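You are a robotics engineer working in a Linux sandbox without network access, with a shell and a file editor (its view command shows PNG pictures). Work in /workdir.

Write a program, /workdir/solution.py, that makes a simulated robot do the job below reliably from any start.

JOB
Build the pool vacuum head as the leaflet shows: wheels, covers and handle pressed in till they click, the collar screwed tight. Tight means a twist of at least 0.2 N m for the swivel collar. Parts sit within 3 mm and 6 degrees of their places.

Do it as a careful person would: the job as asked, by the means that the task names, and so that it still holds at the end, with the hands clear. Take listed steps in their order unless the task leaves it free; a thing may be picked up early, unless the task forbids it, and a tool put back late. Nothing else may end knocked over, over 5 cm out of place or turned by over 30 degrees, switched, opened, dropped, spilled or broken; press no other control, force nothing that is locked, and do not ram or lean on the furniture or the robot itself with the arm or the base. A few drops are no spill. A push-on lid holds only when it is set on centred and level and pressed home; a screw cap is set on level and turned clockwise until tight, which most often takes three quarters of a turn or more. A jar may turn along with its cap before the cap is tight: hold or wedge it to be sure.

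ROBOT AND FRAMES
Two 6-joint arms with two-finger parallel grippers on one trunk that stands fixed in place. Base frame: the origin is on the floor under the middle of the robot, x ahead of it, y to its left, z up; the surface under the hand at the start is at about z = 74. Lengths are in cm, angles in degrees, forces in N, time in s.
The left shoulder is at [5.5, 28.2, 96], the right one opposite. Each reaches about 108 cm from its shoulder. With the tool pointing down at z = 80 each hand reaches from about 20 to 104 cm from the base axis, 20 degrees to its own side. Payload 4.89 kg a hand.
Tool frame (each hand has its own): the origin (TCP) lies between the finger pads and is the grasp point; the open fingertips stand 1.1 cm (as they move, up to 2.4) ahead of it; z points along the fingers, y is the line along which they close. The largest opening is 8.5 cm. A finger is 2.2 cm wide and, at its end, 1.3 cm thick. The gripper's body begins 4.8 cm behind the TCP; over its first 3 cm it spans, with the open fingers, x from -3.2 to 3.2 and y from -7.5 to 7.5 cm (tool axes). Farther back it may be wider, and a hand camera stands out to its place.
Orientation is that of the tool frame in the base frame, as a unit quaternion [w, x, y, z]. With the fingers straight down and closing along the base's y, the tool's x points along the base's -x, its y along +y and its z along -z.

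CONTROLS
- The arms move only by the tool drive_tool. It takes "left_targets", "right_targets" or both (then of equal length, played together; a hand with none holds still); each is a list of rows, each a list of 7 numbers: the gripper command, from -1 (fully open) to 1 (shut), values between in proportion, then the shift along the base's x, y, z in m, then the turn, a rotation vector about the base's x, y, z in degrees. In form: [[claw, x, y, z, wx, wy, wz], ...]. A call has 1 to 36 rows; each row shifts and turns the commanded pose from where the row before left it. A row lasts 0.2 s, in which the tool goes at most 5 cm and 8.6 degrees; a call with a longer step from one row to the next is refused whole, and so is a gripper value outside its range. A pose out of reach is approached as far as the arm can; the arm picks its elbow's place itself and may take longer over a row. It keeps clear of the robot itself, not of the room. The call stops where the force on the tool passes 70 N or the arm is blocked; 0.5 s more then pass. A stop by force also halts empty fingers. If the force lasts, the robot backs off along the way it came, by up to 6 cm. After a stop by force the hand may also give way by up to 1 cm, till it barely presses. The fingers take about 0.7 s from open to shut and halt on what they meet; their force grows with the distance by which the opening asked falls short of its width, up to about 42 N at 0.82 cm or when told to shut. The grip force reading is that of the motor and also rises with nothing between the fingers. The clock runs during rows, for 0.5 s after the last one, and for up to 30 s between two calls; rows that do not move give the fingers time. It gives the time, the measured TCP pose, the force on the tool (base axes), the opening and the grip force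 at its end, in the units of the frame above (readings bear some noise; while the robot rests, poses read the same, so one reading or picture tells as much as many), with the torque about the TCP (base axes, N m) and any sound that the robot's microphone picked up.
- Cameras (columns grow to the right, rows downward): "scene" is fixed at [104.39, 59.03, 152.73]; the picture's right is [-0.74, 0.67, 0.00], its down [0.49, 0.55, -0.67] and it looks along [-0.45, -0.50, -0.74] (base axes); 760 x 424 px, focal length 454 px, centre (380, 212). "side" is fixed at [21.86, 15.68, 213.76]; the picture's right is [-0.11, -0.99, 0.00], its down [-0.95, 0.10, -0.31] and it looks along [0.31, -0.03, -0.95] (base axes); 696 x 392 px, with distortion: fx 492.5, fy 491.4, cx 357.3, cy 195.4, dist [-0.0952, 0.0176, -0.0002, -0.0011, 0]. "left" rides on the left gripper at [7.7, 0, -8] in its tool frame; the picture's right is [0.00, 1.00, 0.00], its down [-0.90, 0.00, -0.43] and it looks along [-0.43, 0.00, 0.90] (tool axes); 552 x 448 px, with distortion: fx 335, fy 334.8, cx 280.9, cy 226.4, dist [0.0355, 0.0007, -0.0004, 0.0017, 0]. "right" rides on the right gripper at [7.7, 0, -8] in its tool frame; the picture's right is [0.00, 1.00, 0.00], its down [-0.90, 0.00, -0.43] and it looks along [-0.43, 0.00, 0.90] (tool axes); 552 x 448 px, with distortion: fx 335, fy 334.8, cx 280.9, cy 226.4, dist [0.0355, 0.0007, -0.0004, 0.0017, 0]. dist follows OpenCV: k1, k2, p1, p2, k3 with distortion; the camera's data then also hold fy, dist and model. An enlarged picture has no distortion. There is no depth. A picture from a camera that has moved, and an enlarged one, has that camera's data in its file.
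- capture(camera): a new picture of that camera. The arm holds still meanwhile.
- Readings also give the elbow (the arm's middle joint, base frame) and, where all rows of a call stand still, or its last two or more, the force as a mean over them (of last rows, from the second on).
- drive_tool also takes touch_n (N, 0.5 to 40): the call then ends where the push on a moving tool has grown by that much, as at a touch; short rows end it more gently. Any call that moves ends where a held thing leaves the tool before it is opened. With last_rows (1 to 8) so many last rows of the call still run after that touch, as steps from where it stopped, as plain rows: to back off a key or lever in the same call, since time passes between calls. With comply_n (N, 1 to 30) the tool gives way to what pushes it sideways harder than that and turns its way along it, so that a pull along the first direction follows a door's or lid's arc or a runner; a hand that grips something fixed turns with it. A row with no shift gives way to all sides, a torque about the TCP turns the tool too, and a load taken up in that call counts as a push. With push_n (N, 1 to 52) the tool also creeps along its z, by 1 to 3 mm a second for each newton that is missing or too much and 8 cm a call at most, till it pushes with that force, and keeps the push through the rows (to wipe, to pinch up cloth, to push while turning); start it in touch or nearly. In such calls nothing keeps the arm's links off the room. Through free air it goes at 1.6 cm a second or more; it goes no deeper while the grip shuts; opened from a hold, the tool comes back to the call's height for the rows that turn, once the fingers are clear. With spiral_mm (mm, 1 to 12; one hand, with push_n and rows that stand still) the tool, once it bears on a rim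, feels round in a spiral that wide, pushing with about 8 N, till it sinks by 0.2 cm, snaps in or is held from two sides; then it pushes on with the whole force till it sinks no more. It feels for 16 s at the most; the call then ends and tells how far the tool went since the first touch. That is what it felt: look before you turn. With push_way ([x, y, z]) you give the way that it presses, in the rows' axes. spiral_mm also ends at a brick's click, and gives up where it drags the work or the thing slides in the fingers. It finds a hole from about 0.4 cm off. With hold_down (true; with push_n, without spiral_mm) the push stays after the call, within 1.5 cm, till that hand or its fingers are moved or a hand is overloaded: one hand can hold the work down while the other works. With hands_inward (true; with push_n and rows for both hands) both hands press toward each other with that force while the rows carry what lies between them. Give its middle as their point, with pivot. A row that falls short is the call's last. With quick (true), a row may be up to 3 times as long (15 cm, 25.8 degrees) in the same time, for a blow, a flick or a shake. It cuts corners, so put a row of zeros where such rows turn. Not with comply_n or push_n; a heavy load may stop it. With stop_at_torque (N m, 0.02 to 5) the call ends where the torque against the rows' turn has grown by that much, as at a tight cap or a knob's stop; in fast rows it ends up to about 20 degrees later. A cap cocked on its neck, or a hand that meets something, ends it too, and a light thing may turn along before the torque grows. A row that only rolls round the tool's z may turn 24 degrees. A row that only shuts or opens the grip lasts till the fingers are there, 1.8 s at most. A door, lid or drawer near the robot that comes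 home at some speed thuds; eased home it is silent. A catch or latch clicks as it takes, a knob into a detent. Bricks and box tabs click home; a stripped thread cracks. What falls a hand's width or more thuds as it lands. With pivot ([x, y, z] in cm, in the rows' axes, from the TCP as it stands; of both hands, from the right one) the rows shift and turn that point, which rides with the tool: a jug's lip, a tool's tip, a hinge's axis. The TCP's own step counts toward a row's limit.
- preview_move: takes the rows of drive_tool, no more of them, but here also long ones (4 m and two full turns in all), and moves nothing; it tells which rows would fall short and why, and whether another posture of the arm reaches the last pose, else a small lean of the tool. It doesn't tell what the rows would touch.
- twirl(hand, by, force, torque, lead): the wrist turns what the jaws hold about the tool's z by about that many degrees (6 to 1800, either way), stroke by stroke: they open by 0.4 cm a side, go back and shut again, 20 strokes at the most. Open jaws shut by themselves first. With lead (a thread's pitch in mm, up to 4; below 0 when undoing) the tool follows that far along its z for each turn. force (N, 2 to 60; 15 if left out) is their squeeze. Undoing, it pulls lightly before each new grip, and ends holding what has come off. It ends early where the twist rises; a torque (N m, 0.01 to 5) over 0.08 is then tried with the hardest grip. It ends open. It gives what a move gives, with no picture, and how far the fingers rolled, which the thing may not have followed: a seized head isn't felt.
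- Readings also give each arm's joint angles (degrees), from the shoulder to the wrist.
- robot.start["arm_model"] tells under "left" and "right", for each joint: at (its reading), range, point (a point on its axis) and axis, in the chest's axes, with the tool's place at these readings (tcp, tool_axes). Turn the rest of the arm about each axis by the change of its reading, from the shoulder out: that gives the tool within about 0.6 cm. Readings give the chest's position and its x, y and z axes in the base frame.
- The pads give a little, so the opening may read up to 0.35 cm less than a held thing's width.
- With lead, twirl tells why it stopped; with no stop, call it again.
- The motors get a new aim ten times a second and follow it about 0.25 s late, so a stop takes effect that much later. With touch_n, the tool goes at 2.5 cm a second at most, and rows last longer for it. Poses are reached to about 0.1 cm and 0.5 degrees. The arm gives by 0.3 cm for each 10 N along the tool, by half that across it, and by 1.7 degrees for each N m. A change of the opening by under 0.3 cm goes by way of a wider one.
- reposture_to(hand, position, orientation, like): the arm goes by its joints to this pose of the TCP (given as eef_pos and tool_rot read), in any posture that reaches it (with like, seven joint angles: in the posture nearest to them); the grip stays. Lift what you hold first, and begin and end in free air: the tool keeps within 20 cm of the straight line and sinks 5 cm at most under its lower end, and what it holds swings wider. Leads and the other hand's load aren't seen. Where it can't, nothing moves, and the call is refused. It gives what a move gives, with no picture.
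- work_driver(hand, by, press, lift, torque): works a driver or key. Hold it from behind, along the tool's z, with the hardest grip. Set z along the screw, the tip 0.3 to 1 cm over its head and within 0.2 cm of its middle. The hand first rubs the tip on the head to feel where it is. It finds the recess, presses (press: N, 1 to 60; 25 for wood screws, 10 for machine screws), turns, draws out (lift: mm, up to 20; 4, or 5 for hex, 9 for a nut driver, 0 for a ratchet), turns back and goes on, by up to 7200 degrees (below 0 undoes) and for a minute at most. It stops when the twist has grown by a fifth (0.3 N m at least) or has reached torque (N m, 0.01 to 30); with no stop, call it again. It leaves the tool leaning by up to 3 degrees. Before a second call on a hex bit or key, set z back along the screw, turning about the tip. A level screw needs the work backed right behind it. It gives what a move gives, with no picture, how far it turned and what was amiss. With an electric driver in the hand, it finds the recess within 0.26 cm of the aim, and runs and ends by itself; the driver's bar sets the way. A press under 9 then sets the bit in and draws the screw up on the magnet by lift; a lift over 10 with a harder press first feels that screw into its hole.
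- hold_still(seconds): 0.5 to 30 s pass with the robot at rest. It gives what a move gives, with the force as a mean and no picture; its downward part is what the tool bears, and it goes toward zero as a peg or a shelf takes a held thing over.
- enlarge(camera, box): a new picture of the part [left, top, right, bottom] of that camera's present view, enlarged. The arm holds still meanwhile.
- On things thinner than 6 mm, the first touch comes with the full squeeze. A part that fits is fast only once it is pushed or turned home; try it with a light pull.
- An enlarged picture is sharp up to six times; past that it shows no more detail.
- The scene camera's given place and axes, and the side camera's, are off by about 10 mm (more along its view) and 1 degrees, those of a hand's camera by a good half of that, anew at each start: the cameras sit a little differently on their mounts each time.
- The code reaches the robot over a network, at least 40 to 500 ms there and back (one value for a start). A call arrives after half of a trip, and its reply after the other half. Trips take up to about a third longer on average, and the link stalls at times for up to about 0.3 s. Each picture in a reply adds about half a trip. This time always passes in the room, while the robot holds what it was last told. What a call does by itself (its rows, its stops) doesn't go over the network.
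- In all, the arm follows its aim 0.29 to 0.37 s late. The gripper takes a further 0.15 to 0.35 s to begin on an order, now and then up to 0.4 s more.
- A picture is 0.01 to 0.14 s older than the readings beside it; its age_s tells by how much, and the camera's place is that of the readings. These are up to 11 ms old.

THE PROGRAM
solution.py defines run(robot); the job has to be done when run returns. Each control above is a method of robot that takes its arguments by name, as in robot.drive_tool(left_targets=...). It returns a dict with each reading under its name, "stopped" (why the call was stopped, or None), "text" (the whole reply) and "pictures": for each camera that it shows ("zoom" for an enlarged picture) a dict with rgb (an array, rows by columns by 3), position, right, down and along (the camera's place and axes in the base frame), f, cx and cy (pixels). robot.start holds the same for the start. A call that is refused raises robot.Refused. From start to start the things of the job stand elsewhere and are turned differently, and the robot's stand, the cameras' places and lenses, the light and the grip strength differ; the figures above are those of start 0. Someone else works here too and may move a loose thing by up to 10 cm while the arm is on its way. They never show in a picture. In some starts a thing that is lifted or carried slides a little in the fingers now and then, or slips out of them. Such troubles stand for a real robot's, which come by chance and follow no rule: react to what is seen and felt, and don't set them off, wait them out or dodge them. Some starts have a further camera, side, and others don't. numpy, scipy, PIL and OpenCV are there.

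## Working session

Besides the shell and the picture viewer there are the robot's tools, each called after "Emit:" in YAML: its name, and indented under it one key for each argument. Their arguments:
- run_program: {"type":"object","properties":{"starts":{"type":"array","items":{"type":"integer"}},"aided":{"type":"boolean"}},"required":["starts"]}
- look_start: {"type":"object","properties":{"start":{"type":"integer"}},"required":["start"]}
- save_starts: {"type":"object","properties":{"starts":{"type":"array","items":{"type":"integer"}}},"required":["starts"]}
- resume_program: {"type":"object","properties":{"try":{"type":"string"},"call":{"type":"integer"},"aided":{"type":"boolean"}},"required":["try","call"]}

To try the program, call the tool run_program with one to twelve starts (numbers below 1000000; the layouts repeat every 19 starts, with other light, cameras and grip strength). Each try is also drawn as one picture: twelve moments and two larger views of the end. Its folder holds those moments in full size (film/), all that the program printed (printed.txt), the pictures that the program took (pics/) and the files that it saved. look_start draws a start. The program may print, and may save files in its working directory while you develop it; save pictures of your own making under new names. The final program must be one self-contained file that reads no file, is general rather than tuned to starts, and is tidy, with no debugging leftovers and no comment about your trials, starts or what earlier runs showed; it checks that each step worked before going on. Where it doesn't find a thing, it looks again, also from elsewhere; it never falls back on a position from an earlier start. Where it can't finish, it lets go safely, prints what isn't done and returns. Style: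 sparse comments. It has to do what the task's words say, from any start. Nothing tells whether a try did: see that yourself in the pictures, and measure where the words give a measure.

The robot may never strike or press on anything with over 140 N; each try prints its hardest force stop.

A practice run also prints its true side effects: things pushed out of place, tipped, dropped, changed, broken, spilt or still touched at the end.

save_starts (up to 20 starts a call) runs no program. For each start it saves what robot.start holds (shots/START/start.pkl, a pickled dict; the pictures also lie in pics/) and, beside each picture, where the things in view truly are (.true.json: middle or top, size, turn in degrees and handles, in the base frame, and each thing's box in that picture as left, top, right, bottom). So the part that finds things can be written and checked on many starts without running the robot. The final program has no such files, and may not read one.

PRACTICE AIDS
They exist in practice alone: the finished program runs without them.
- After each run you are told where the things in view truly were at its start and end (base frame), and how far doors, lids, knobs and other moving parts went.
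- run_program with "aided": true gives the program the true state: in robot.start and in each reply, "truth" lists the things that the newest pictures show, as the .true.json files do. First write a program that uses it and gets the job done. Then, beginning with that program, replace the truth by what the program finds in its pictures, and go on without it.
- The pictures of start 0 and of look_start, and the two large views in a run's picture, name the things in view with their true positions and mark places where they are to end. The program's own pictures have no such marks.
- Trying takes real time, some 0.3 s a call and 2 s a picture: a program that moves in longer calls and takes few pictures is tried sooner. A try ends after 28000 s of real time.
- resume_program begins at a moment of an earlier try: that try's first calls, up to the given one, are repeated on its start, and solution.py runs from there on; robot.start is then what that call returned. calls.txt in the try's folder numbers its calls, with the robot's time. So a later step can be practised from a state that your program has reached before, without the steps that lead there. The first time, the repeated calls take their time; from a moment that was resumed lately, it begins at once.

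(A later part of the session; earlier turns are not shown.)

```bash
cd /workdir && ls -la . src tmp runs && cat src/a_geometry.py src/b_parts.py
```

```text
.:
total 72
drwxr-xr-x  8 agent agent  4096 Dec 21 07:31 .
drwxr-xr-x 22 root  root   4096 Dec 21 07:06 ..
-rw-r--r--  1 agent agent  1937 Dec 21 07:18 base.py
drwxr-xr-x  2 agent agent  4096 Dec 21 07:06 pics
drwxr-xr-x 11 agent agent  4096 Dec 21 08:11 runs
drwxr-xr-x 21 agent agent  4096 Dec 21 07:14 shots
-rw-r--r--  1 agent agent 34968 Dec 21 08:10 solution.py
drwxr-xr-x  2 agent agent  4096 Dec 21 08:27 src
drwxr-xr-x  3 agent agent  4096 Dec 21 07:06 start0
drwxr-xr-x  2 agent agent  4096 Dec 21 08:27 tmp

runs:
total 44
drwxr-xr-x 11 agent agent 4096 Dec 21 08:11 .
drwxr-xr-x  8 agent agent 4096 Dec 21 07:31 ..
drwxr-xr-x  4 agent agent 4096 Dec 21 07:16 002_start0
drwxr-xr-x  3 agent agent 4096 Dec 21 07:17 003_start3
drwxr-xr-x  4 agent agent 4096 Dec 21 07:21 004_start0
drwxr-xr-x  4 agent agent 4096 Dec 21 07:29 005_start0
drwxr-xr-x  4 agent agent 4096 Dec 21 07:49 006_start0
drwxr-xr-x  4 agent agent 4096 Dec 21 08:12 007_start18
drwxr-xr-x  4 agent agent 4096 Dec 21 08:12 007_start2
drwxr-xr-x  4 agent agent 4096 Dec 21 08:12 007_start5
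drwxr-xr-x  4 agent agent 4096 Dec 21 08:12 007_start6

src:
total 72
drwxr-xr-x 2 agent agent  4096 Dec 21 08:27 .
drwxr-xr-x 8 agent agent  4096 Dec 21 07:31 ..
-rw-r--r-- 1 agent agent  7294 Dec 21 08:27 a_geometry.py
-rw-r--r-- 1 agent agent  7382 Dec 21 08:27 b_parts.py
-rw-r--r-- 1 agent agent 12888 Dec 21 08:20 c_vision.py
-rw-r--r-- 1 agent agent  7941 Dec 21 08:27 d_arm.py
-rw-r--r-- 1 agent agent  8229 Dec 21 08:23 e_scene.py
-rw-r--r-- 1 agent agent  8403 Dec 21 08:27 f_plan.py

tmp:
total 12924
drwxr-xr-x 2 agent agent    4096 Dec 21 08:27 .
drwxr-xr-x 8 agent agent    4096 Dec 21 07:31 ..
-rw-r--r-- 1 agent agent  505388 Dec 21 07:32 1.png
-rw-r--r-- 1 agent agent  857625 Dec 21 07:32 2.png
-rw-r--r-- 1 agent agent  273770 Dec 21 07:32 3.png
-rw-r--r-- 1 agent agent  536435 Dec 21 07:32 4.png
-rw-r--r-- 1 agent agent  288890 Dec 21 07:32 5.png
-rw-r--r-- 1 agent agent  737806 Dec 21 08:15 a.png
-rw-r--r-- 1 agent agent 2217280 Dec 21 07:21 b.png
-rw-r--r-- 1 agent agent    2925 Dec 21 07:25 ba.py
-rw-r--r-- 1 agent agent 2007683 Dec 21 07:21 c.png
-rw-r--r-- 1 agent agent     619 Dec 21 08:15 cal_007_start18.pkl
-rw-r--r-- 1 agent agent     619 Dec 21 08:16 cal_007_start2.pkl
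-rw-r--r-- 1 agent agent     619 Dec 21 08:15 cal_007_start5.pkl
-rw-r--r-- 1 agent agent     619 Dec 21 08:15 cal_007_start6.pkl
-rw-r--r-- 1 agent agent     916 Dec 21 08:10 dev.py
-rw-r--r-- 1 agent agent    5004 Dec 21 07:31 dims.py
-rw-r--r-- 1 agent agent    3117 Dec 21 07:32 dims2.py
-rw-r--r-- 1 agent agent    2170 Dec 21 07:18 ex1.py
-rw-r--r-- 1 agent agent    2108 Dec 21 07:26 ex2.py
-rw-r--r-- 1 agent agent    4025 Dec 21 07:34 ex3.py
-rw-r--r-- 1 agent agent    1847 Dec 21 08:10 ex4.py
-rw-r--r-- 1 agent agent    3120 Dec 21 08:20 lib.py
-rw-r--r-- 1 agent agent 2681034 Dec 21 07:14 m_scene_0.png
-rw-r--r-- 1 agent agent  318235 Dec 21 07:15 m_scene_18.png
-rw-r--r-- 1 agent agent 2655471 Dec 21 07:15 m_scene_9.png
-rw-r--r-- 1 agent agent    1309 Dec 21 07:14 mont.py
-rw-r--r-- 1 agent agent     632 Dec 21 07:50 pics.py
-rw-r--r-- 1 agent agent    1131 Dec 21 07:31 plate.pkl
-rw-r--r-- 1 agent agent    1131 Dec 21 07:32 plate2.pkl
-rw-r--r-- 1 agent agent    1097 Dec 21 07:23 rect.py
-rw-r--r-- 1 agent agent     503 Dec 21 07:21 show.py
-rw-r--r-- 1 agent agent    1106 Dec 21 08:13 t_cal.py
-rw-r--r-- 1 agent agent     490 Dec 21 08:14 t_cal2.py
-rw-r--r-- 1 agent agent    1132 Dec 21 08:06 t_col.py
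-rw-r--r-- 1 agent agent     669 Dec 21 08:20 t_det.py
-rw-r--r-- 1 agent agent     654 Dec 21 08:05 t_ik.py
-rw-r--r-- 1 agent agent    1710 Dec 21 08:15 t_lf.py
-rw-r--r-- 1 agent agent     251 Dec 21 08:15 t_ov.py
-rw-r--r-- 1 agent agent    1364 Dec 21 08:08 t_pl.py
-rw-r--r-- 1 agent agent    2369 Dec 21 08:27 t_plan.py
-rw-r--r-- 1 agent agent     879 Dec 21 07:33 top.py
"""Builds the pool vacuum head: wheels, weights, covers, swivel, collar, handle.

Lengths are in cm and angles in degrees; poses are 4 x 4 matrices in the base frame.
"""
import functools
from collections import namedtuple

import cv2
import numpy as np
from scipy.spatial import cKDTree
from scipy.spatial.transform import Rotation

EX, EY, EZ = np.eye(3)


# ---------------------------------------------------------------- geometry

def turn(axis, angle):
    return cv2.Rodrigues(np.radians(angle) * np.asarray(axis, float))[0]


def turn_vector(R):
    return np.degrees(Rotation.from_matrix(R).as_rotvec())


def angle_between(a, b):
    return np.degrees(np.arccos(np.clip(unit(a) @ unit(b), -1, 1)))


def unit(v):
    return v / np.sqrt(np.einsum('...i,...i', v, v) + 1e-24)[..., None]


def pose(at=(0, 0, 0), R=None):
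    T = np.eye(4)
    T[:3, 3] = at
    if R is not None:
        T[:3, :3] = R
    return T


def inverse(T):
    return pose(-T[:3, :3].T @ T[:3, 3], T[:3, :3].T)


def apply(T, points):
    return (points.reshape(-1, 3) @ T[:3, :3].T.copy() + T[:3, 3]).reshape(points.shape)


def shifted(T, by):
    return pose(T[:3, 3] + by, T[:3, :3])


def turned(T, R, about=None):
    about = T[:3, 3] if about is None else about
    return pose(about + R @ (T[:3, 3] - about), R @ T[:3, :3])


def twisted(T, twist):
    return pose(T[:3, 3] + twist[:3], cv2.Rodrigues(twist[3:])[0] @ T[:3, :3])


def aligning(a, b):
    """The least turn that takes direction a to direction b."""
    axis = np.cross(a, b)
    if np.linalg.norm(axis) < 1e-9:
        axis = np.cross(a, EX if abs(a[0]) < 0.9 else EY)
    return turn(unit(axis), angle_between(a, b))


def yaw_of(T):
    return np.degrees(np.arctan2(T[1, 0], T[0, 0]))


def apart(A, B):
    return np.linalg.norm(A[:3, 3] - B[:3, 3])


def lattice(spans, step):
    axes = [step * np.arange(-round(span / step), round(span / step) + 1) for span in spans]
    return np.stack(np.meshgrid(*axes, indexing='ij'), -1).reshape(-1, 3)


class Solid:
    """A box, or a cylinder about its own z, with optional holes."""

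    def __init__(self, half, at=(0, 0, 0), R=None, holes=()):
        self.round = len(half) == 2
        self.half = np.array([half[0], *half] if self.round else half, float)
        self.T = pose(at, R)
        self.back = inverse(self.T)
        self.holes = holes

    def span(self, starts, end):
        a = self.back[:3, :3] @ starts.T + self.back[:3, 3:]
        d = apply(self.back, end)[:, None] - a + 1e-9
        half = self.half[:, None]
        t0, t1 = (-half - a) / d, (half - a) / d
        low, high = np.minimum(t0, t1).max(0), np.maximum(t0, t1).min(0)
        if self.round:
            dd = d[0] ** 2 + d[1] ** 2
            mid = -(a[0] * d[0] + a[1] * d[1]) / dd
            reach = np.sqrt(np.maximum(mid ** 2 - (a[0] ** 2 + a[1] ** 2 - half[0] ** 2) / dd, 0))
            low, high = np.maximum(low, mid - reach), np.minimum(high, mid + reach)
        return np.maximum(low, 0), np.minimum(high, 1)

    def crossing(self, starts, end):
        """The share of each line from starts to end that runs through the solid."""
        low, high = self.span(starts, end)
        share = np.maximum(high - low, 0)
        for hole in self.holes:
            a, b = hole.span(starts, end)
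            share -= np.maximum(np.minimum(high, b) - np.maximum(low, a), 0)
        return share

    def distance(self, points):
        q = np.abs(self.back[:3, :3] @ points.T + self.back[:3, 3:])
        q = np.array([np.hypot(q[0], q[1]), q[2]]) - self.half[1:, None] if self.round else q - self.half[:, None]
        d = np.sqrt((np.maximum(q, 0) ** 2).sum(0)) + np.minimum(q.max(0), 0)
        for hole in self.holes:
            d = np.maximum(d, -hole.distance(points))
        return d

    def skin(self, step):
        """Points on the outer surface."""
        x, y, z = (np.linspace(-h, h, int(2 * h / step) + 2) for h in self.half)
        points = np.stack(np.meshgrid(x, y, z), -1).reshape(-1, 3)
        points = points[(np.abs(points) > self.half - 1e-6).any(1)]
        if self.round:
            flat = points[:, :2]
            flat *= np.abs(flat).max(1, keepdims=True) / (np.linalg.norm(flat, axis=1, keepdims=True) + 1e-9)
        return apply(self.T, points)


def line(a, b, step=0.2):
    a, b = np.array(a, float), np.array(b, float)
    n = max(int(np.linalg.norm(b - a) / step), 1)
    t = (np.arange(n)[:, None] + 0.5) / n
    return np.concatenate([a + t * (b - a), 0 * t + unit(b - a)], 1)


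def ring(radius, at, R=np.eye(3), step=0.2):
    t = np.linspace(0, 2 * np.pi, int(2 * np.pi * radius / step), endpoint=False)
    c, s, o = np.cos(t), np.sin(t), 0 * t
    return np.hstack([radius * np.stack([c, s, o], 1) @ R.T + at, np.stack([-s, c, o], 1) @ R.T])


def rectangle(hx, hy, at, corner=0.1, step=0.2):
    sides = [line((corner - hx, s * hy, 0), (hx - corner, s * hy, 0), step) for s in (-1, 1)]
    sides += [line((s * hx, corner - hy, 0), (s * hx, hy - corner, 0), step) for s in (-1, 1)]
    return np.vstack(sides) + [*at, 0, 0, 0]


def box_edges(hx, hy, hz, at=(0, 0, 0)):
    posts = [line((x, y, 0.1 - hz), (x, y, hz - 0.1)) for x in (-hx, hx) for y in (-hy, hy)]
    return np.vstack(posts + [rectangle(hx, hy, (0, 0, z)) for z in (-hz, hz)]) + [*at, 0, 0, 0]


class Shape:
    """Solids, with the edges that show on them (rows of point and direction)."""

    def __init__(self, solids, edges=(), barrels=(), step=0.8):
        self.solids = solids
        self.edges = np.vstack([np.zeros((0, 6)), *edges])
        self.barrels = barrels
        self.skins = [solid.skin(step) for solid in solids]
        self.skin = np.vstack(self.skins)
        self.radius = np.linalg.norm(self.skin, axis=1).max()
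        self.bounds = self.skin.min(0), self.skin.max(0)

    def hides(self, points, eye):
        share = np.max([s.crossing(points, eye) for s in self.solids], 0)
        return share * np.linalg.norm(points - eye, axis=1) > 0.2

    def distance(self, points):
        return np.min([s.distance(points) for s in self.solids], 0)

    def lowest(self, T):
        return (T[..., 2, :3] @ self.skin.T).min(-1) + T[..., 2, 3]

    def room(self, T, obstacles):
        """The least gap, up to 2, to obstacles given as rows of point and padding."""
        points, pads = apply(inverse(T), obstacles[:, :3]), obstacles[:, 3]
        near = np.maximum(self.bounds[0] - points, points - self.bounds[1]).T.max(0) < pads + 2
        return (self.distance(points[near]) - pads[near]).min(initial=2)

    def outline(self, eye):
        """The edges seen from eye, with the flanks of the round parts."""
        edges = [self.edges]
        for barrel in self.barrels:
            r, _, h = barrel.half
            x, y, _ = apply(barrel.back, eye)
            if np.hypot(x, y) > 1.5 * r:
                for side in (-1, 1):
                    t = np.arctan2(y, x) + side * np.arccos(r / np.hypot(x, y))
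                    ends = apply(barrel.T, np.array([[r * np.cos(t), r * np.sin(t), z] for z in (-h, h)]))
                    edges.append(line(*ends))
        edges = np.vstack(edges)
        along_sight = np.abs((unit(edges[:, :3] - eye) * edges[:, 3:]).sum(1))
        return edges[(along_sight < 0.95) & ~self.hides(edges[:, :3], eye)]


# ---------------------------------------------------------------- the kit

PLATE_HEIGHT = 1.4
SLOTS = [(x, y) for x in (-14, 14) for y in (-4, 4)]
BAYS = (-8.3, 8.3)
BOSS, FORK = (0, 2.6), (0, -5.2)
ALONG_X, ALONG_Y = turn(EY, 90), turn(EX, 90)


def plate_shape():
    """Origin in the middle of the top face, x along its length, y toward the boss."""
    holes = [Solid((0.873, 2.163, 2), (x, y, 0)) for x, y in SLOTS] + [Solid((1.54, 3), (*BOSS, 0))]
    solids = [Solid((16.48, 7.57, 0.235), (0, 0, -0.235), holes=holes),
              Solid((2.49, 0.85), (*BOSS, 0.85), holes=[holes[-1], Solid((2.11, 1), (*BOSS, 2.15))])]
    edges = [rectangle(16.48, 7.57, (0, 0, z), 1.2, 0.4) for z in (0, -0.47)]
    edges += [rectangle(0.873, 2.163, (x, y, 0)) for x, y in SLOTS]
    edges += [ring(r, (*BOSS, z)) for r, z in ((2.43, 1.7), (2.233, 1.7), (2.11, 1.15), (1.54, 1.15), (2.49, 0))]
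    for x, y, z in [(*slot, 1.455) for slot in SLOTS] + [(*FORK, 2.22)]:
        for side in (x - 1.12, x + 1.12):
            solids += [Solid((0.28, 1.4, 0.35), (side, y, 0.35)), Solid((0.28, 1.0, z / 2), (side, y, z / 2))]
            edges += [rectangle(0.245, 0.162, (side, y + s, z), 0.03, 0.1) for s in (-0.827, 0.827)]
    for x in BAYS:
        solids.append(Solid((2.375, 2.375, 0.23), (x, 0, 0.23), holes=[Solid((2.087, 2.087, 1), (x, 0, 0))]))
        edges += [rectangle(2.375, 2.375, (x, 0, 0)), rectangle(2.087, 2.087, (x, 0, 0), 0.3)]
    return Shape(solids, edges)


def wheel_shape():
    tyre, axle = Solid((2.0, 0.55), R=ALONG_X), Solid((0.3, 1.58), R=ALONG_X)
    rim = Solid((1.846, 0.704), R=ALONG_X, holes=[Solid((1.6, 1), R=ALONG_X)])
    rings = ((2.0, 0.55, 0.2), (1.846, 0.704, 0.2), (1.6, 0.704, 0.2), (0.3, 1.58, 0.1))
    edges = [ring(r, (s * x, 0, 0), ALONG_X, step) for r, x, step in rings for s in (-1, 1)]
    return Shape([tyre, rim, axle], edges, [tyre, axle])


def weight_shape():
    return Shape([Solid((2.0, 0.9, 0.9))], [box_edges(2.0, 0.9, 0.9)])


def cover_shape():
    shell = Solid((2.8, 2.8, 1.15), holes=[Solid((2.45, 2.45, 1.15), (0, 0, -0.35))])
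    return Shape([shell], [box_edges(2.8, 2.8, 1.15), rectangle(2.45, 2.45, (0, 0, -1.15))])


def swivel_shape():
    bore = [Solid((1.546, 3))]
    tube, flange = Solid((1.85, 2.0), holes=bore), Solid((2.05, 0.245), (0, 0, -1.755), holes=bore)
    rings = ((1.76, 2), (1.546, 2), (1.546, -2), (2.05, -2), (2.05, -1.51), (1.85, -1.51))
    return Shape([tube, flange], [ring(r, (0, 0, z)) for r, z in rings], [tube, flange])


def collar_shape():
    body = Solid((2.87, 0.91), holes=[Solid((1.91, 2)), Solid((2.55, 0.91), (0, 0, -0.35))])
    rings = ((2.87, 0.91), (1.91, 0.91), (1.91, 0.56), (2.87, -0.91), (2.55, -0.91))
    return Shape([body], [ring(r, (0, 0, z)) for r, z in rings], [body])


def handle_shape():
    shaft = Solid((1.35, 4.1), (0, 0, 1.8))
    pin, buttons = Solid((0.28, 1.56), (0, 0, -4.5), ALONG_X), Solid((0.34, 1.6), (0, 0, 3.9), ALONG_Y)
    edges = [box_edges(0.69, 1.06, 1.6, (0, 0, -4.3)), ring(1.24, (0, 0, 5.9))]
    for s in (-1, 1):
        edges += [ring(0.28, (s * 1.56, 0, -4.5), ALONG_X, 0.1), ring(0.34, (0, s * 1.6, 3.9), ALONG_Y, 0.1)]
    return Shape([shaft, pin, buttons, Solid((0.69, 1.06, 1.8), (0, 0, -4.1))], edges, [shaft, pin, buttons])


def leaflet_shape():
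    """Origin in the middle of the foot of the board, which leans back along x."""
    R = turn(EY, 30)
    edges = [line((0, -21, 0.1), (0, 21, 0.1), 0.6)]
    edges += [line((0, y, 0), end + [0, y, 0], 0.6) for y in (-21, 21) for end in (34 * R[:, 2], 20 * EX)]
    return Shape([Solid((0.15, 21, 17.3), R @ [0.15, 0, 17.3], R), Solid((10, 21, 0.1), (10, 0, 0.1))], edges, step=1.5)


def leaflet_marks():
    board = np.array([(0.58 * z, y, z) for z in (1, 4, 8) for y in np.linspace(-19, 19, 11)])
    around = np.array([(x, y, 0) for x in (-1.2, -2.5) for y in np.linspace(-19, 19, 11)]
                      + [(0.58 * z, y, z) for z in (1, 4, 8) for y in (-24, -22.5, 22.5, 24)])
    return [('white', 0.5, board), ('table', -0.5, board), ('table', 0.5, around), ('grey', -0.5, around)]


def slab_marks(colour, hx, hy, z):
    inside = np.vstack([rectangle(hx - d, hy - d, (0, 0, z), step=1.5) for d in (0.6, 2)])
    around = np.vstack([rectangle(hx + d, hy + d, (0, 0, z), step=1.5) for d in (1, 2)])
    return [(colour, 1, inside[:, :3]), (colour, -1, around[:, :3])]


def turns(axis, count):
    return [turn(axis, 360 * k / count) for k in range(count)]


class Kind:
    """A sort of part, with its origin in its middle and its axes as it sits on the plate.

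    seats: its places on the plate; rise: how far above a seat it first can touch;
    likes: the turns that map it onto itself; rests: how it can lie other than upright;
    grips: (point, closing direction, width, cost); lean: how far the tool may lean when it is fitted.
    """

    def __init__(self, name, shape, seats, rise, likes, rests, grips, lean=12, clicks=False):
        self.name, self.shape, self.rise, self.grips, self.lean, self.clicks = name, shape, rise, grips, lean, clicks
        self.seats = [pose(at) for at in seats]
        self.likes = np.array([pose(R=R) for R in likes])
        self.rests = [pose(-shape.lowest(pose(R=R)) * EZ, R) for R in [np.eye(3), *rests]]
        self.headings = [self.turned_about(rest) for rest in self.rests]

    def turned_about(self, rest):
        """The rest turned about the vertical, leaving out turns that look alike."""
        found = []
        for yaw in range(0, 360, 15):
            T = turned(rest, turn(EZ, yaw))
            if not any(np.abs(other @ self.likes - T).max((1, 2)).min() < 0.02 for other in found):
                found.append(T)
        return found


PLATE, PLATE_MARKS = plate_shape(), slab_marks('blue', 16.5, 7.6, 0)
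LEAFLET, LEAFLET_MARKS = leaflet_shape(), leaflet_marks()
HOLDER = Shape([Solid((5.5, 10.75, 0.65), (0, 0, 0.65))], [box_edges(5.5, 10.75, 0.65, (0, 0, 0.65))])
HOLDER_MARKS = slab_marks('wood', 5.5, 10.75, 1.3)
TIPPED = [turn(EY, 90), turn(EY, 180)]
WHEEL = Kind('wheel', wheel_shape(), [(x, y, 0.7) for x, y in SLOTS], 2.75,
             [a @ b for a in turns(EZ, 2) for b in turns(EX, 30)], [turn(EY, 32), turn(EY, 61)],
             [((0, 0, 0), EY, 3.95, 0), ((0, 0, 0), EX, 3.15, 20)], clicks=True)
WEIGHT = Kind('weight', weight_shape(), [(x, y, 0.9) for x in BAYS for y in (1.1, -1.1)], 1.8,
              [a @ b for a in turns(EZ, 2) for b in turns(EX, 4)], TIPPED[:1],
              [((0, 0.3, 0), EX, 4.0, 0), ((0, 0, 0), EY, 1.8, 20)])
COVER = Kind('cover', cover_shape(), [(x, 0, 1.15) for x in BAYS], 1.8, turns(EZ, 4), TIPPED,
             [((0, 0, z), EY, 5.6, 30 * abs(z)) for z in (0, 0.6, -0.6)], clicks=True)
SWIVEL = Kind('swivel', swivel_shape(), [(*BOSS, 3.15)], 0.6, turns(EZ, 24), [turn(EY, 87), turn(EY, 180)],
              [((0, 0, 0.3), EY, 3.7, 0)])
COLLAR = Kind('collar', collar_shape(), [(*BOSS, 1.15)], 4.9, turns(EZ, 24), TIPPED,
              [((0, 0, z), EY, 5.85, 30 * abs(z)) for z in (0, 0.6, -0.6)], lean=2)
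HANDLE = Kind('handle', handle_shape(), [(*FORK, 5.9)], 2.25, turns(EZ, 2),
              [turn(EY, 90) @ turn(EZ, a) for a in (45, 135, 0, 90)],
              [((0, 0, 2.4), EX, 2.7, 0)] + [((0, 0, 0.6), R @ EX, 2.7, 10) for R in turns(EZ, 24)[:12]],
              lean=65, clicks=True)
KINDS = (WHEEL, WEIGHT, COVER, SWIVEL, COLLAR, HANDLE)
```

```bash
cd /workdir && cat src/c_vision.py src/d_arm.py
```

```text
# ---------------------------------------------------------------- vision

class View:
    """A picture without distortion; mount is the camera's offset from its stated place."""

    def __init__(self, picture, mount, blockers=()):
        rgb = picture['rgb']
        self.f, self.centre = picture['f'], np.array([picture['cx'], picture['cy']])
        if picture.get('dist') is not None:
            lens = np.array([[self.f, 0, picture['cx']], [0, picture.get('fy', self.f), picture['cy']], [0, 0, 1]])
            plain = lens.copy()
            plain[1, 1] = self.f
            maps = cv2.initUndistortRectifyMap(lens, np.array(picture['dist'], float), None, plain,
                                               rgb.shape[1::-1], cv2.CV_32FC1)
            rgb = cv2.remap(rgb, *maps, cv2.INTER_LINEAR, borderMode=cv2.BORDER_REPLICATE)
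        self.smooth = cv2.GaussianBlur(rgb.astype(np.float32), (0, 0), 0.8)
        self.size = np.array(rgb.shape[1::-1])
        u, _, vt = np.linalg.svd(np.stack([picture[k] for k in ('right', 'down', 'along')], 1))
        self.stated = pose(picture['position'], u @ vt)
        self.mount = mount
        self.blockers = list(blockers)
        self.update()

    def update(self):
        self.T = self.stated @ self.mount
        self.back, self.eye = inverse(self.T), self.T[:3, 3]
        self.blocked = self.silhouette(apply(T, skin) for shape, T in self.blockers for skin in shape.skins)
        self.blocked[:6], self.blocked[-6:], self.blocked[:, :6], self.blocked[:, -6:] = 1, 1, 1, 1

    def silhouette(self, bodies):
        """A mask of the convex bodies, each given by points."""
        mask = np.zeros(self.size[::-1], np.uint8)
        for points in bodies:
            pixels, depth = self.project(points)
            if (depth > 2).any():
                cv2.fillConvexPoly(mask, cv2.convexHull(pixels[depth > 2].round().astype(np.int32)), 1)
        return mask

    def colours(self):
        """Masks of the colours, judged against the green of the table."""
        light = np.log(self.smooth + 8)
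        green = light[..., 1] - (light[..., 0] + light[..., 2]) / 2
        sample = self.smooth[(green > 0.08) & (np.abs(light[..., 2] - light[..., 0]) < 0.3)][::7]
        table = np.median(sample, 0) + 8 if len(sample) else np.array([130.0, 150, 130])
        cool = (self.smooth[..., 2] + 8) * table[0] / table[2] - (self.smooth[..., 0] + 8)
        blue, wood = cool > 30, (cool < -20) & (cool < -0.25 * self.smooth[..., 0])
        grey = (green < 0.55 * np.log(table[1] / np.sqrt(table[0] * table[2]))) & ~blue & ~wood
        return {'blue': blue, 'wood': wood, 'grey': grey, 'table': ~(grey | blue | wood),
                'white': grey & (self.smooth[..., 1] > table[1]), 'dark': self.smooth[..., 1] < 0.6 * table[1]}

    def edge_distances(self):
        """For each of eight directions of the normal, each pixel's distance to such an edge."""
        dx, dy = (cv2.Sobel(self.smooth, cv2.CV_32F, k, 1 - k) for k in (1, 0))
        edges = cv2.Canny(dx.astype(np.int16), dy.astype(np.int16), 20, 36, L2gradient=True) > 0
        twice = np.arctan2(2 * (dx * dy).sum(2), (dx * dx - dy * dy).sum(2))
        chosen = [edges & (np.cos(twice - k * np.pi / 4) > 0.75) for k in range(8)]
        distances = [cv2.distanceTransform(np.uint8(~mask), cv2.DIST_L2, 3) for mask in chosen]
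        return np.uint8(np.minimum(distances, 255).round())

    def project(self, points):
        q = apply(self.back, points)
        depth = np.maximum(q[..., 2], 1e-3)
        return self.f * q[..., :2] / depth[..., None] + self.centre, depth

    def rays(self, pixels):
        flat = (pixels - self.centre) / self.f
        return np.concatenate([flat, np.ones_like(flat[..., :1])], -1) @ self.T[:3, :3].T

    def cells(self, points):
        """Row and column of each point; those outside the picture fall on its blocked border."""
        pixels = np.clip(self.project(points)[0] + 0.5, 0, self.size - 1).astype(int)
        return pixels[..., 1], pixels[..., 0]

    def sees(self, points, others=()):
        seen = self.blocked[self.cells(points)] == 0
        for shape, T in others:
            if seen.any():
                back = inverse(T)
                seen[seen] = ~shape.hides(apply(back, points[seen]), apply(back, self.eye))
        return seen

    def outline(self, shape, T, others=()):
        """Visible edge points of a shape: own coordinates, pixels, normals in the picture, cm per pixel."""
        edges = shape.outline(apply(inverse(T), self.eye))
        edges = edges[self.sees(apply(T, edges[:, :3]), others)]
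        pixels, depth = self.project(apply(T, edges[:, :3]))
        ahead, _ = self.project(apply(T, edges[:, :3] + 0.01 * edges[:, 3:]))
        return edges[:, :3], pixels, unit(ahead - pixels)[:, ::-1] * [1, -1], depth / self.f

    def sample(self, image, pixels):
        pixels = pixels.astype(np.float32)
        return cv2.remap(image, pixels[..., 0], pixels[..., 1], cv2.INTER_LINEAR, borderMode=cv2.BORDER_REPLICATE)

    def nearest_edges(self, pixels, normals, reach):
        """For each pixel, the offset along its normal to the likeliest edge, and that edge's clearness."""
        count = int(min(np.ceil(reach.max()), 60)) + 2
        steps = np.arange(-count, count + 1.0)
        across = pixels[:, None] + steps[:, None] * normals[:, None]
        along = 1.5 * normals[:, None, ::-1] * [1, -1]
        lanes = [self.sample(self.smooth, across + k * along) for k in (-1, 0, 1)]
        slope = np.linalg.norm(np.gradient(sum(lanes) / 3, axis=1), axis=2)
        askew = np.linalg.norm(lanes[2] - lanes[0], axis=2) / 3
        peak = (slope[:, 1:-1] >= slope[:, :-2]) & (slope[:, 1:-1] > slope[:, 2:])
        clear = np.clip(slope - 1.5 * askew - 1.0, 0, None)[:, 1:-1]
        clear = peak * clear / (clear + 4)
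        best = np.argmax(clear * np.exp(-(steps[1:-1] / reach[:, None]) ** 2), 1)
        rows = np.arange(len(pixels))
        a, b, c = (slope[rows, best + k] for k in range(3))
        offset = steps[best + 1] + np.clip(0.5 * (a - c) / np.minimum(a - 2 * b + c, -1e-6), -0.5, 0.5)
        return offset, clear[rows, best] * (np.abs(offset) < 1.5 * reach)

    def match(self, shape, T, reach, others=()):
        """Edge points of the shape, each with the normal of the sight plane through its edge in the picture."""
        points, pixels, normals, scale = self.outline(shape, T, others)
        if not len(points):
            return points, points, scale, scale
        offset, clear = self.nearest_edges(pixels, normals, np.maximum(reach / scale, 1.5))
        found = pixels + offset[:, None] * normals
        planes = unit(np.cross(self.rays(found), self.rays(found + normals[:, ::-1] * [1, -1])))
        return points, planes, clear, scale


def edge_weights(miss, clear, scale, reach):
    spread = np.maximum(0.35 * reach, 0.7 * scale)
    return clear / (1 + (miss / spread) ** 2) ** 2 / (0.08 ** 2 + scale ** 2)


def stiffness(shift, tilt, R=np.eye(3)):
    """Weights that hold a pose within the given spreads along and about the axes R."""
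    weights = np.zeros((6, 6))
    weights[:3, :3] = R @ np.diag(np.ones(3) / np.square(shift)) @ R.T
    weights[3:, 3:] = R @ np.diag(np.ones(3) / np.radians(tilt) ** 2) @ R.T
    return weights


FREE = stiffness(2, 30)
LEVEL = stiffness((5, 5, 0.005), (0.02, 0.02, 60))


def fit(shape, T, views, reaches, held=LEVEL, others=()):
    """Moves the pose till the shape's edges lie on the edges in the views."""
    start = T
    for reach in reaches:
        matches = [(view.eye, *view.match(shape, T, reach, others)) for view in views]
        for _ in range(4):
            drift = np.r_[T[:3, 3] - start[:3, 3], cv2.Rodrigues(T[:3, :3] @ start[:3, :3].T)[0].ravel()]
            H, g = held.copy(), held @ drift
            for eye, points, planes, clear, scale in matches:
                arms = points @ T[:3, :3].T
                miss = ((arms + T[:3, 3] - eye) * planes).sum(1)
                J = np.hstack([planes, np.cross(arms, planes)])
                JW = J.T * edge_weights(miss, clear, scale, reach)
                H, g = H + JW @ J, g + JW @ miss
            T = twisted(T, -np.linalg.solve(H, g))
    return T


def search(shape, poses, shifts, views, others=(), slack=0.4):
    """Tries each pose at each shift against the edges in the views; the best first, as (score, pose)."""
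    found = []
    for T in poses:
        total, count = np.zeros(len(shifts)), 10
        for view in views:
            outline = view.outline(shape, T, others)
            points, _, normals, scale = (rows[::len(rows) // int(15 * shape.radius + 20) + 1] for rows in outline)
            way = np.rint(np.arctan2(normals[:, 1], normals[:, 0]) * 8 / np.pi).astype(int) % 8
            rows, columns = view.cells(apply(T, points) + shifts[:, None])
            miss = view.edge_distances[way, rows, columns] * scale
            total += np.maximum(1 - (miss / np.hypot(slack, 1.5 * scale)) ** 2, 0).sum(1)
            count += len(points)
        found.append((total.max() / count, shifted(T, shifts[total.argmax()])))
    return sorted(found, key=lambda item: -item[0])


def agreement(shape, T, views, others=()):
    """How well the shape's visible edges show in the views, from 0 to 1."""
    total, count = 0.0, 20
    for view in views:
        points, planes, clear, scale = view.match(shape, T, 0.08, others)
        miss = ((apply(T, points) - view.eye) * planes).sum(1)
        total += (np.minimum(1.5 * clear, 1) * np.exp(-0.5 * (miss / np.maximum(0.06, scale)) ** 2)).sum()
        count += len(points)
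    return total / count


def calibrate(shape, poses, views):
    """From a level shape's pose as each view shows it: its true pose, and the camera's mount."""
    mount, T = views[0].mount, pose(poses[0][:3, 3], turn(EZ, yaw_of(poses[0])))
    prior = np.zeros((12, 12))
    prior[:6, :6], prior[6:, 6:] = stiffness(5, (0.02, 0.02, 60)), stiffness(1, 1)
    for reach in (None, 0.2, 0.12, 0.08):
        matches = []
        for view, seen_at in zip(views, poses):
            points, planes, clear, scale = view.match(shape, T if reach else seen_at, reach or 0.1)
            matches.append((view, points, planes @ view.T[:3, :3], clear, scale))
        for _ in range(4):
            drift = np.r_[np.zeros(6), mount[:3, 3], cv2.Rodrigues(mount[:3, :3])[0].ravel()]
            H, g = prior.copy(), prior @ drift
            for view, points, planes, clear, scale in matches:
                camera, R = view.stated @ mount, view.stated[:3, :3]
                planes = planes @ camera[:3, :3].T
                arms = points @ T[:3, :3].T
                sights = arms + T[:3, 3] - camera[:3, 3]
                miss = (sights * planes).sum(1)
                J = np.hstack([planes, np.cross(arms, planes), -planes @ R, -np.cross(sights, planes) @ R])
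                JW = J.T * edge_weights(miss, clear, scale, reach or 10)
                H, g = H + JW @ J, g + JW @ miss
            step = -np.linalg.solve(H, g)
            T = twisted(T, step[:6])
            mount[:] = twisted(mount, step[6:])
        for view in views:
            view.update()
    return T


def ground_plan(views, colour, grid, masks=None):
    """For each point of the grid, the share of the views seeing it that show the colour there."""
    shown, seen = np.zeros((2, *grid.shape[:2]), np.float32)
    for view, mask in zip(views, masks or [view.blocked for view in views]):
        cells = view.cells(grid)
        visible = mask[cells] == 0
        seen += visible
        shown += visible & view.colours[colour][cells]
    return shown / (seen + 0.3)


def level_grid(centre, span, step):
    points = centre + lattice((span, span, 0), step)
    return points.reshape(int(np.sqrt(len(points))), -1, 3)


def sweep(views, marks, centre, span, yaws, step=1.0):
    """The level pose near centre whose marks (colour, weight, points) best show their colours, with its score."""
    reach = int(span / step)
    rim = int(max(np.linalg.norm(points[:, :2], axis=1).max() for _, _, points in marks) / step) + 1
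    scores = np.zeros((len(yaws), 2 * reach + 1, 2 * reach + 1), np.float32)
    for colour, weight, points in marks:
        for z in np.unique(points[:, 2]):
            grid = level_grid(centre + z * EZ, (reach + rim) * step, step)
            plan = weight / len(points) * ground_plan(views, colour, grid)
            for score, yaw in zip(scores, yaws):
                for i, j, _ in np.rint(points[points[:, 2] == z] @ turn(EZ, yaw).T / step).astype(int) + rim:
                    score += plan[i:i + 2 * reach + 1, j:j + 2 * reach + 1]
    k, i, j = np.unravel_index(scores.argmax(), scores.shape)
    return pose(centre + step * np.array([i - reach, j - reach, 0]), turn(EZ, yaws[k])), scores.max()


# ---------------------------------------------------------------- arms

DOWN = np.diag([-1.0, 1, -1])
CAMERA_AT, CAMERA_AXIS = np.array([7.7, 0, -8]), unit(np.array([-0.43, 0, 0.9]))
ARM_OFFSET, WRIST_LINK, WRIST_BACK = 13.4, 10.0, 24.2
LONGEST, SHORTEST, MOST_ROLL, WIDEST = 80.9, 18.0, 170, 8.5

Posture = namedtuple('Posture', 'spare roll wound joints')


def fingertip(gap):
    return 2.42 - 0.0315 * max(gap - 2, 0) ** 2


def gripper(gap):
    """Fingers, knuckles, body and camera in the tool frame."""
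    tip, solids = fingertip(gap), []
    for s in (-1, 1):
        solids += [Solid((1.1, 0.675, 1.9), (0, s * (gap / 2 + 0.675), tip - 1.9)),
                   Solid((1.8, 1.5, 1.2), (0, s * (gap / 2 + 1.7), tip - 4.7))]
    return Shape(solids + [Solid((2.0, 1.6, 3.0), (0, s * 5.9, -6.6)) for s in (-1, 1)] + [
        Solid((3.2, 4.3, 3.0), (0, 0, -7.8)), Solid((4.5, 5.0), (0, 0, -15.0)),
        Solid((1.5, 2.0, 2.3), (-4.0, 0, -10.2)), Solid((3.7, 2.2, 2.5), (6.7, 0, -9.7))], step=3)


GRIPPERS = {quarter: gripper(quarter / 4) for quarter in range(35)}


def gripper_at(gap):
    return GRIPPERS[int(np.clip(round(4 * gap), 0, 34))]


def facing(yaw, pitch=0, roll=0):
    """A tool orientation; a positive pitch turns the fingers toward the camera's side."""
    return turn(EZ, yaw) @ turn(EY, pitch) @ turn(EX, roll) @ DOWN


def lean_and_yaw(T):
    lean = aligning(-EZ, T[:3, 2])
    return turn_vector(lean), yaw_of(lean.T @ T[:3, :3] @ DOWN)


def looking_at(target, distance, R):
    return pose(target - R @ (CAMERA_AT + distance * CAMERA_AXIS), R)


class Trouble(Exception):
    """A step did not go as planned."""


class Rig:
    """The robot and its newest readings."""

    def __init__(self, robot):
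        self.robot, self.reading, self.mover = robot, robot.start, None

    def call(self, control, **arguments):
        try:
            reply = getattr(self.robot, control)(**arguments)
        except self.robot.Refused as refusal:
            raise Trouble(f'{control} was refused: {refusal}') from refusal
        if 'left_eef_pos' in reply:
            self.reading = reply
        return reply


class Hand:
    def __init__(self, rig, side):
        self.rig, self.side = rig, side
        self.sign = 1 if side == 'left' else -1
        self.base = np.array(rig.reading['chest position']) + rig.reading['arm_model'][side]['point'][0]
        self.mount = np.eye(4)
        self.opening = WIDEST
        self.aim = self.T
        self.heard = ''
        self.part, self.width = None, 0

    def read(self, name):
        return self.rig.reading[f'{self.side}_{name}']

    @property
    def T(self):
        w, *v = self.read('tool_rot')
        return pose(self.read('eef_pos'), Rotation.from_quat([*v, w]).as_matrix())

    @property
    def gap(self):
        return self.read('finger_gap')

    @property
    def holds(self):
        return self.part is not None and self.width - 0.7 < self.gap < self.width + 0.4

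    def solve(self, T):
        """For tool poses: the reach to spare, the last joint's roll, the wound-up yaw, points on wrist and forearm."""
        z = T[..., :3, 2]
        wrist = T[..., :3, 3] - WRIST_BACK * z - self.base
        far = np.maximum(np.hypot(wrist[..., 0], wrist[..., 1]), ARM_OFFSET)
        heading = np.arctan2(wrist[..., 1], wrist[..., 0]) + self.sign * np.arcsin(ARM_OFFSET / far)
        left = np.stack([-np.sin(heading), np.cos(heading), 0 * heading], -1)
        link = unit(np.cross(z, left))
        knee = wrist - WRIST_LINK * link
        end = knee + self.sign * ARM_OFFSET * left
        span = np.linalg.norm(end, axis=-1)
        roll = np.degrees(np.arctan2((link * T[..., :3, 1]).sum(-1), -(link * T[..., :3, 0]).sum(-1)))
        spare = np.where((span > SHORTEST) & (np.abs(roll) < MOST_ROLL), LONGEST - span, -np.inf)
        joints = np.stack([wrist, knee, (knee + end) / 2, end, 0.85 * end + 2 * EZ], -2) + self.base
        return Posture(spare, roll, np.degrees(heading) - roll, joints)

    def between(self, A, B, step):
        """Poses on the straight way from A to B, turning the way that the wrist has room for."""
        (lean_a, yaw_a), (lean_b, yaw_b) = lean_and_yaw(A), lean_and_yaw(B)
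        spin = yaw_b - yaw_a
        spin += 360 * round((self.solve(B).wound - self.solve(A).wound - spin) / 360)
        count = int(np.ceil(max(apart(A, B) / step, np.hypot(spin, np.linalg.norm(lean_b - lean_a)) / 8, 1)))
        return [pose(A[:3, 3] + t * (B[:3, 3] - A[:3, 3]),
                     turn(lean_a + t * (lean_b - lean_a), 1) @ facing(yaw_a + t * spin))
                for t in np.arange(1, count + 1) / count]

    def take_over(self):
        """While the other arm moves, this one's aim is reset to where it stands."""
        if self.rig.mover is not self:
            self.rig.mover, self.aim = self, self.T

    def drive(self, rows, **options):
        claw = 1 - 2 * self.opening / WIDEST
        rows = [[float(value) for value in (claw, *row)] for row in rows]
        reply = self.rig.call('drive_tool', **{f'{self.side}_targets': rows}, **options)
        self.heard += str(reply.get('heard') or '')
        return reply['stopped']

    def follow(self, poses, **options):
        """Drives through the poses; returns why it stopped short, if it did."""
        self.take_over()
        for first in range(0, len(poses), 36):
            path = [self.aim] + poses[first:first + 36]
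            stopped = self.drive([np.r_[(B[:3, 3] - A[:3, 3]) / 100, turn_vector(B[:3, :3] @ A[:3, :3].T)]
                                  for A, B in zip(path, path[1:])], **options)
            if stopped:
                self.settle(min(path, key=lambda T: apart(T, self.T)), unit(path[-1][:3, 3] - path[0][:3, 3]))
                return stopped
            self.settle(path[-1])
        return None

    def settle(self, goal, stopped_along=np.zeros(3)):
        """Each move lands a little off by chance, so only part of the miss is taken as lasting."""
        miss = self.T[:3, 3] - goal[:3, 3]
        askew = turn_vector(self.T[:3, :3] @ goal[:3, :3].T)
        if np.linalg.norm(miss) > 1.5 or np.linalg.norm(askew) > 3:
            self.aim = self.T
        else:
            short = (miss @ stopped_along) * stopped_along
            self.aim = turned(shifted(goal, short + 0.35 * (miss - short)), turn(askew, 0.35))

    def go(self, T, step=4.5, **options):
        self.take_over()
        return self.follow(self.between(self.aim, T, step), **options)

    def grip(self, opening):
        self.take_over()
        self.opening = float(np.clip(opening, 0, WIDEST))
        self.drive([np.zeros(6)])

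    def view(self, picture=None):
        picture = picture or self.rig.call('capture', camera=self.side)['pictures'][self.side]
        return View(picture, self.mount, [(gripper_at(self.gap), self.T)])

    def close_up(self, point):
        """An enlarged view round the point."""
        camera = self.rig.robot.start['pictures'][self.side]
        x, y, z = apply(inverse(self.T), point) - CAMERA_AT
        ahead, down = (x, y, z) @ CAMERA_AXIS, (x, y, z) @ np.cross(CAMERA_AXIS, EY)
        size = np.array(camera['rgb'].shape[1::-1])
        middle = camera['f'] * np.array([y, down]) / ahead + [camera['cx'], camera['cy']]
        corner = np.clip(middle - 0.3 * size, 0, 0.4 * size)
        box = [int(value) for value in (*corner, *(corner + 0.6 * size))]
        return self.view(self.rig.call('enlarge', camera=self.side, box=box)['pictures']['zoom'])

    def within_reach(self, T):
        """The pose, drawn toward the arm's base as far as need be."""
        while -np.inf < (spare := self.solve(T).spare) < 0.1 and np.linalg.norm((self.base - T[:3, 3])[:2]) > 40:
            T = shifted(T, (0.2 - spare) * unit((self.base - T[:3, 3]) * [1, 1, 0]))
        return T

    def bearing(self, point):
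        x, y, _ = point - self.base
        return np.degrees(np.arctan2(y, x))
```

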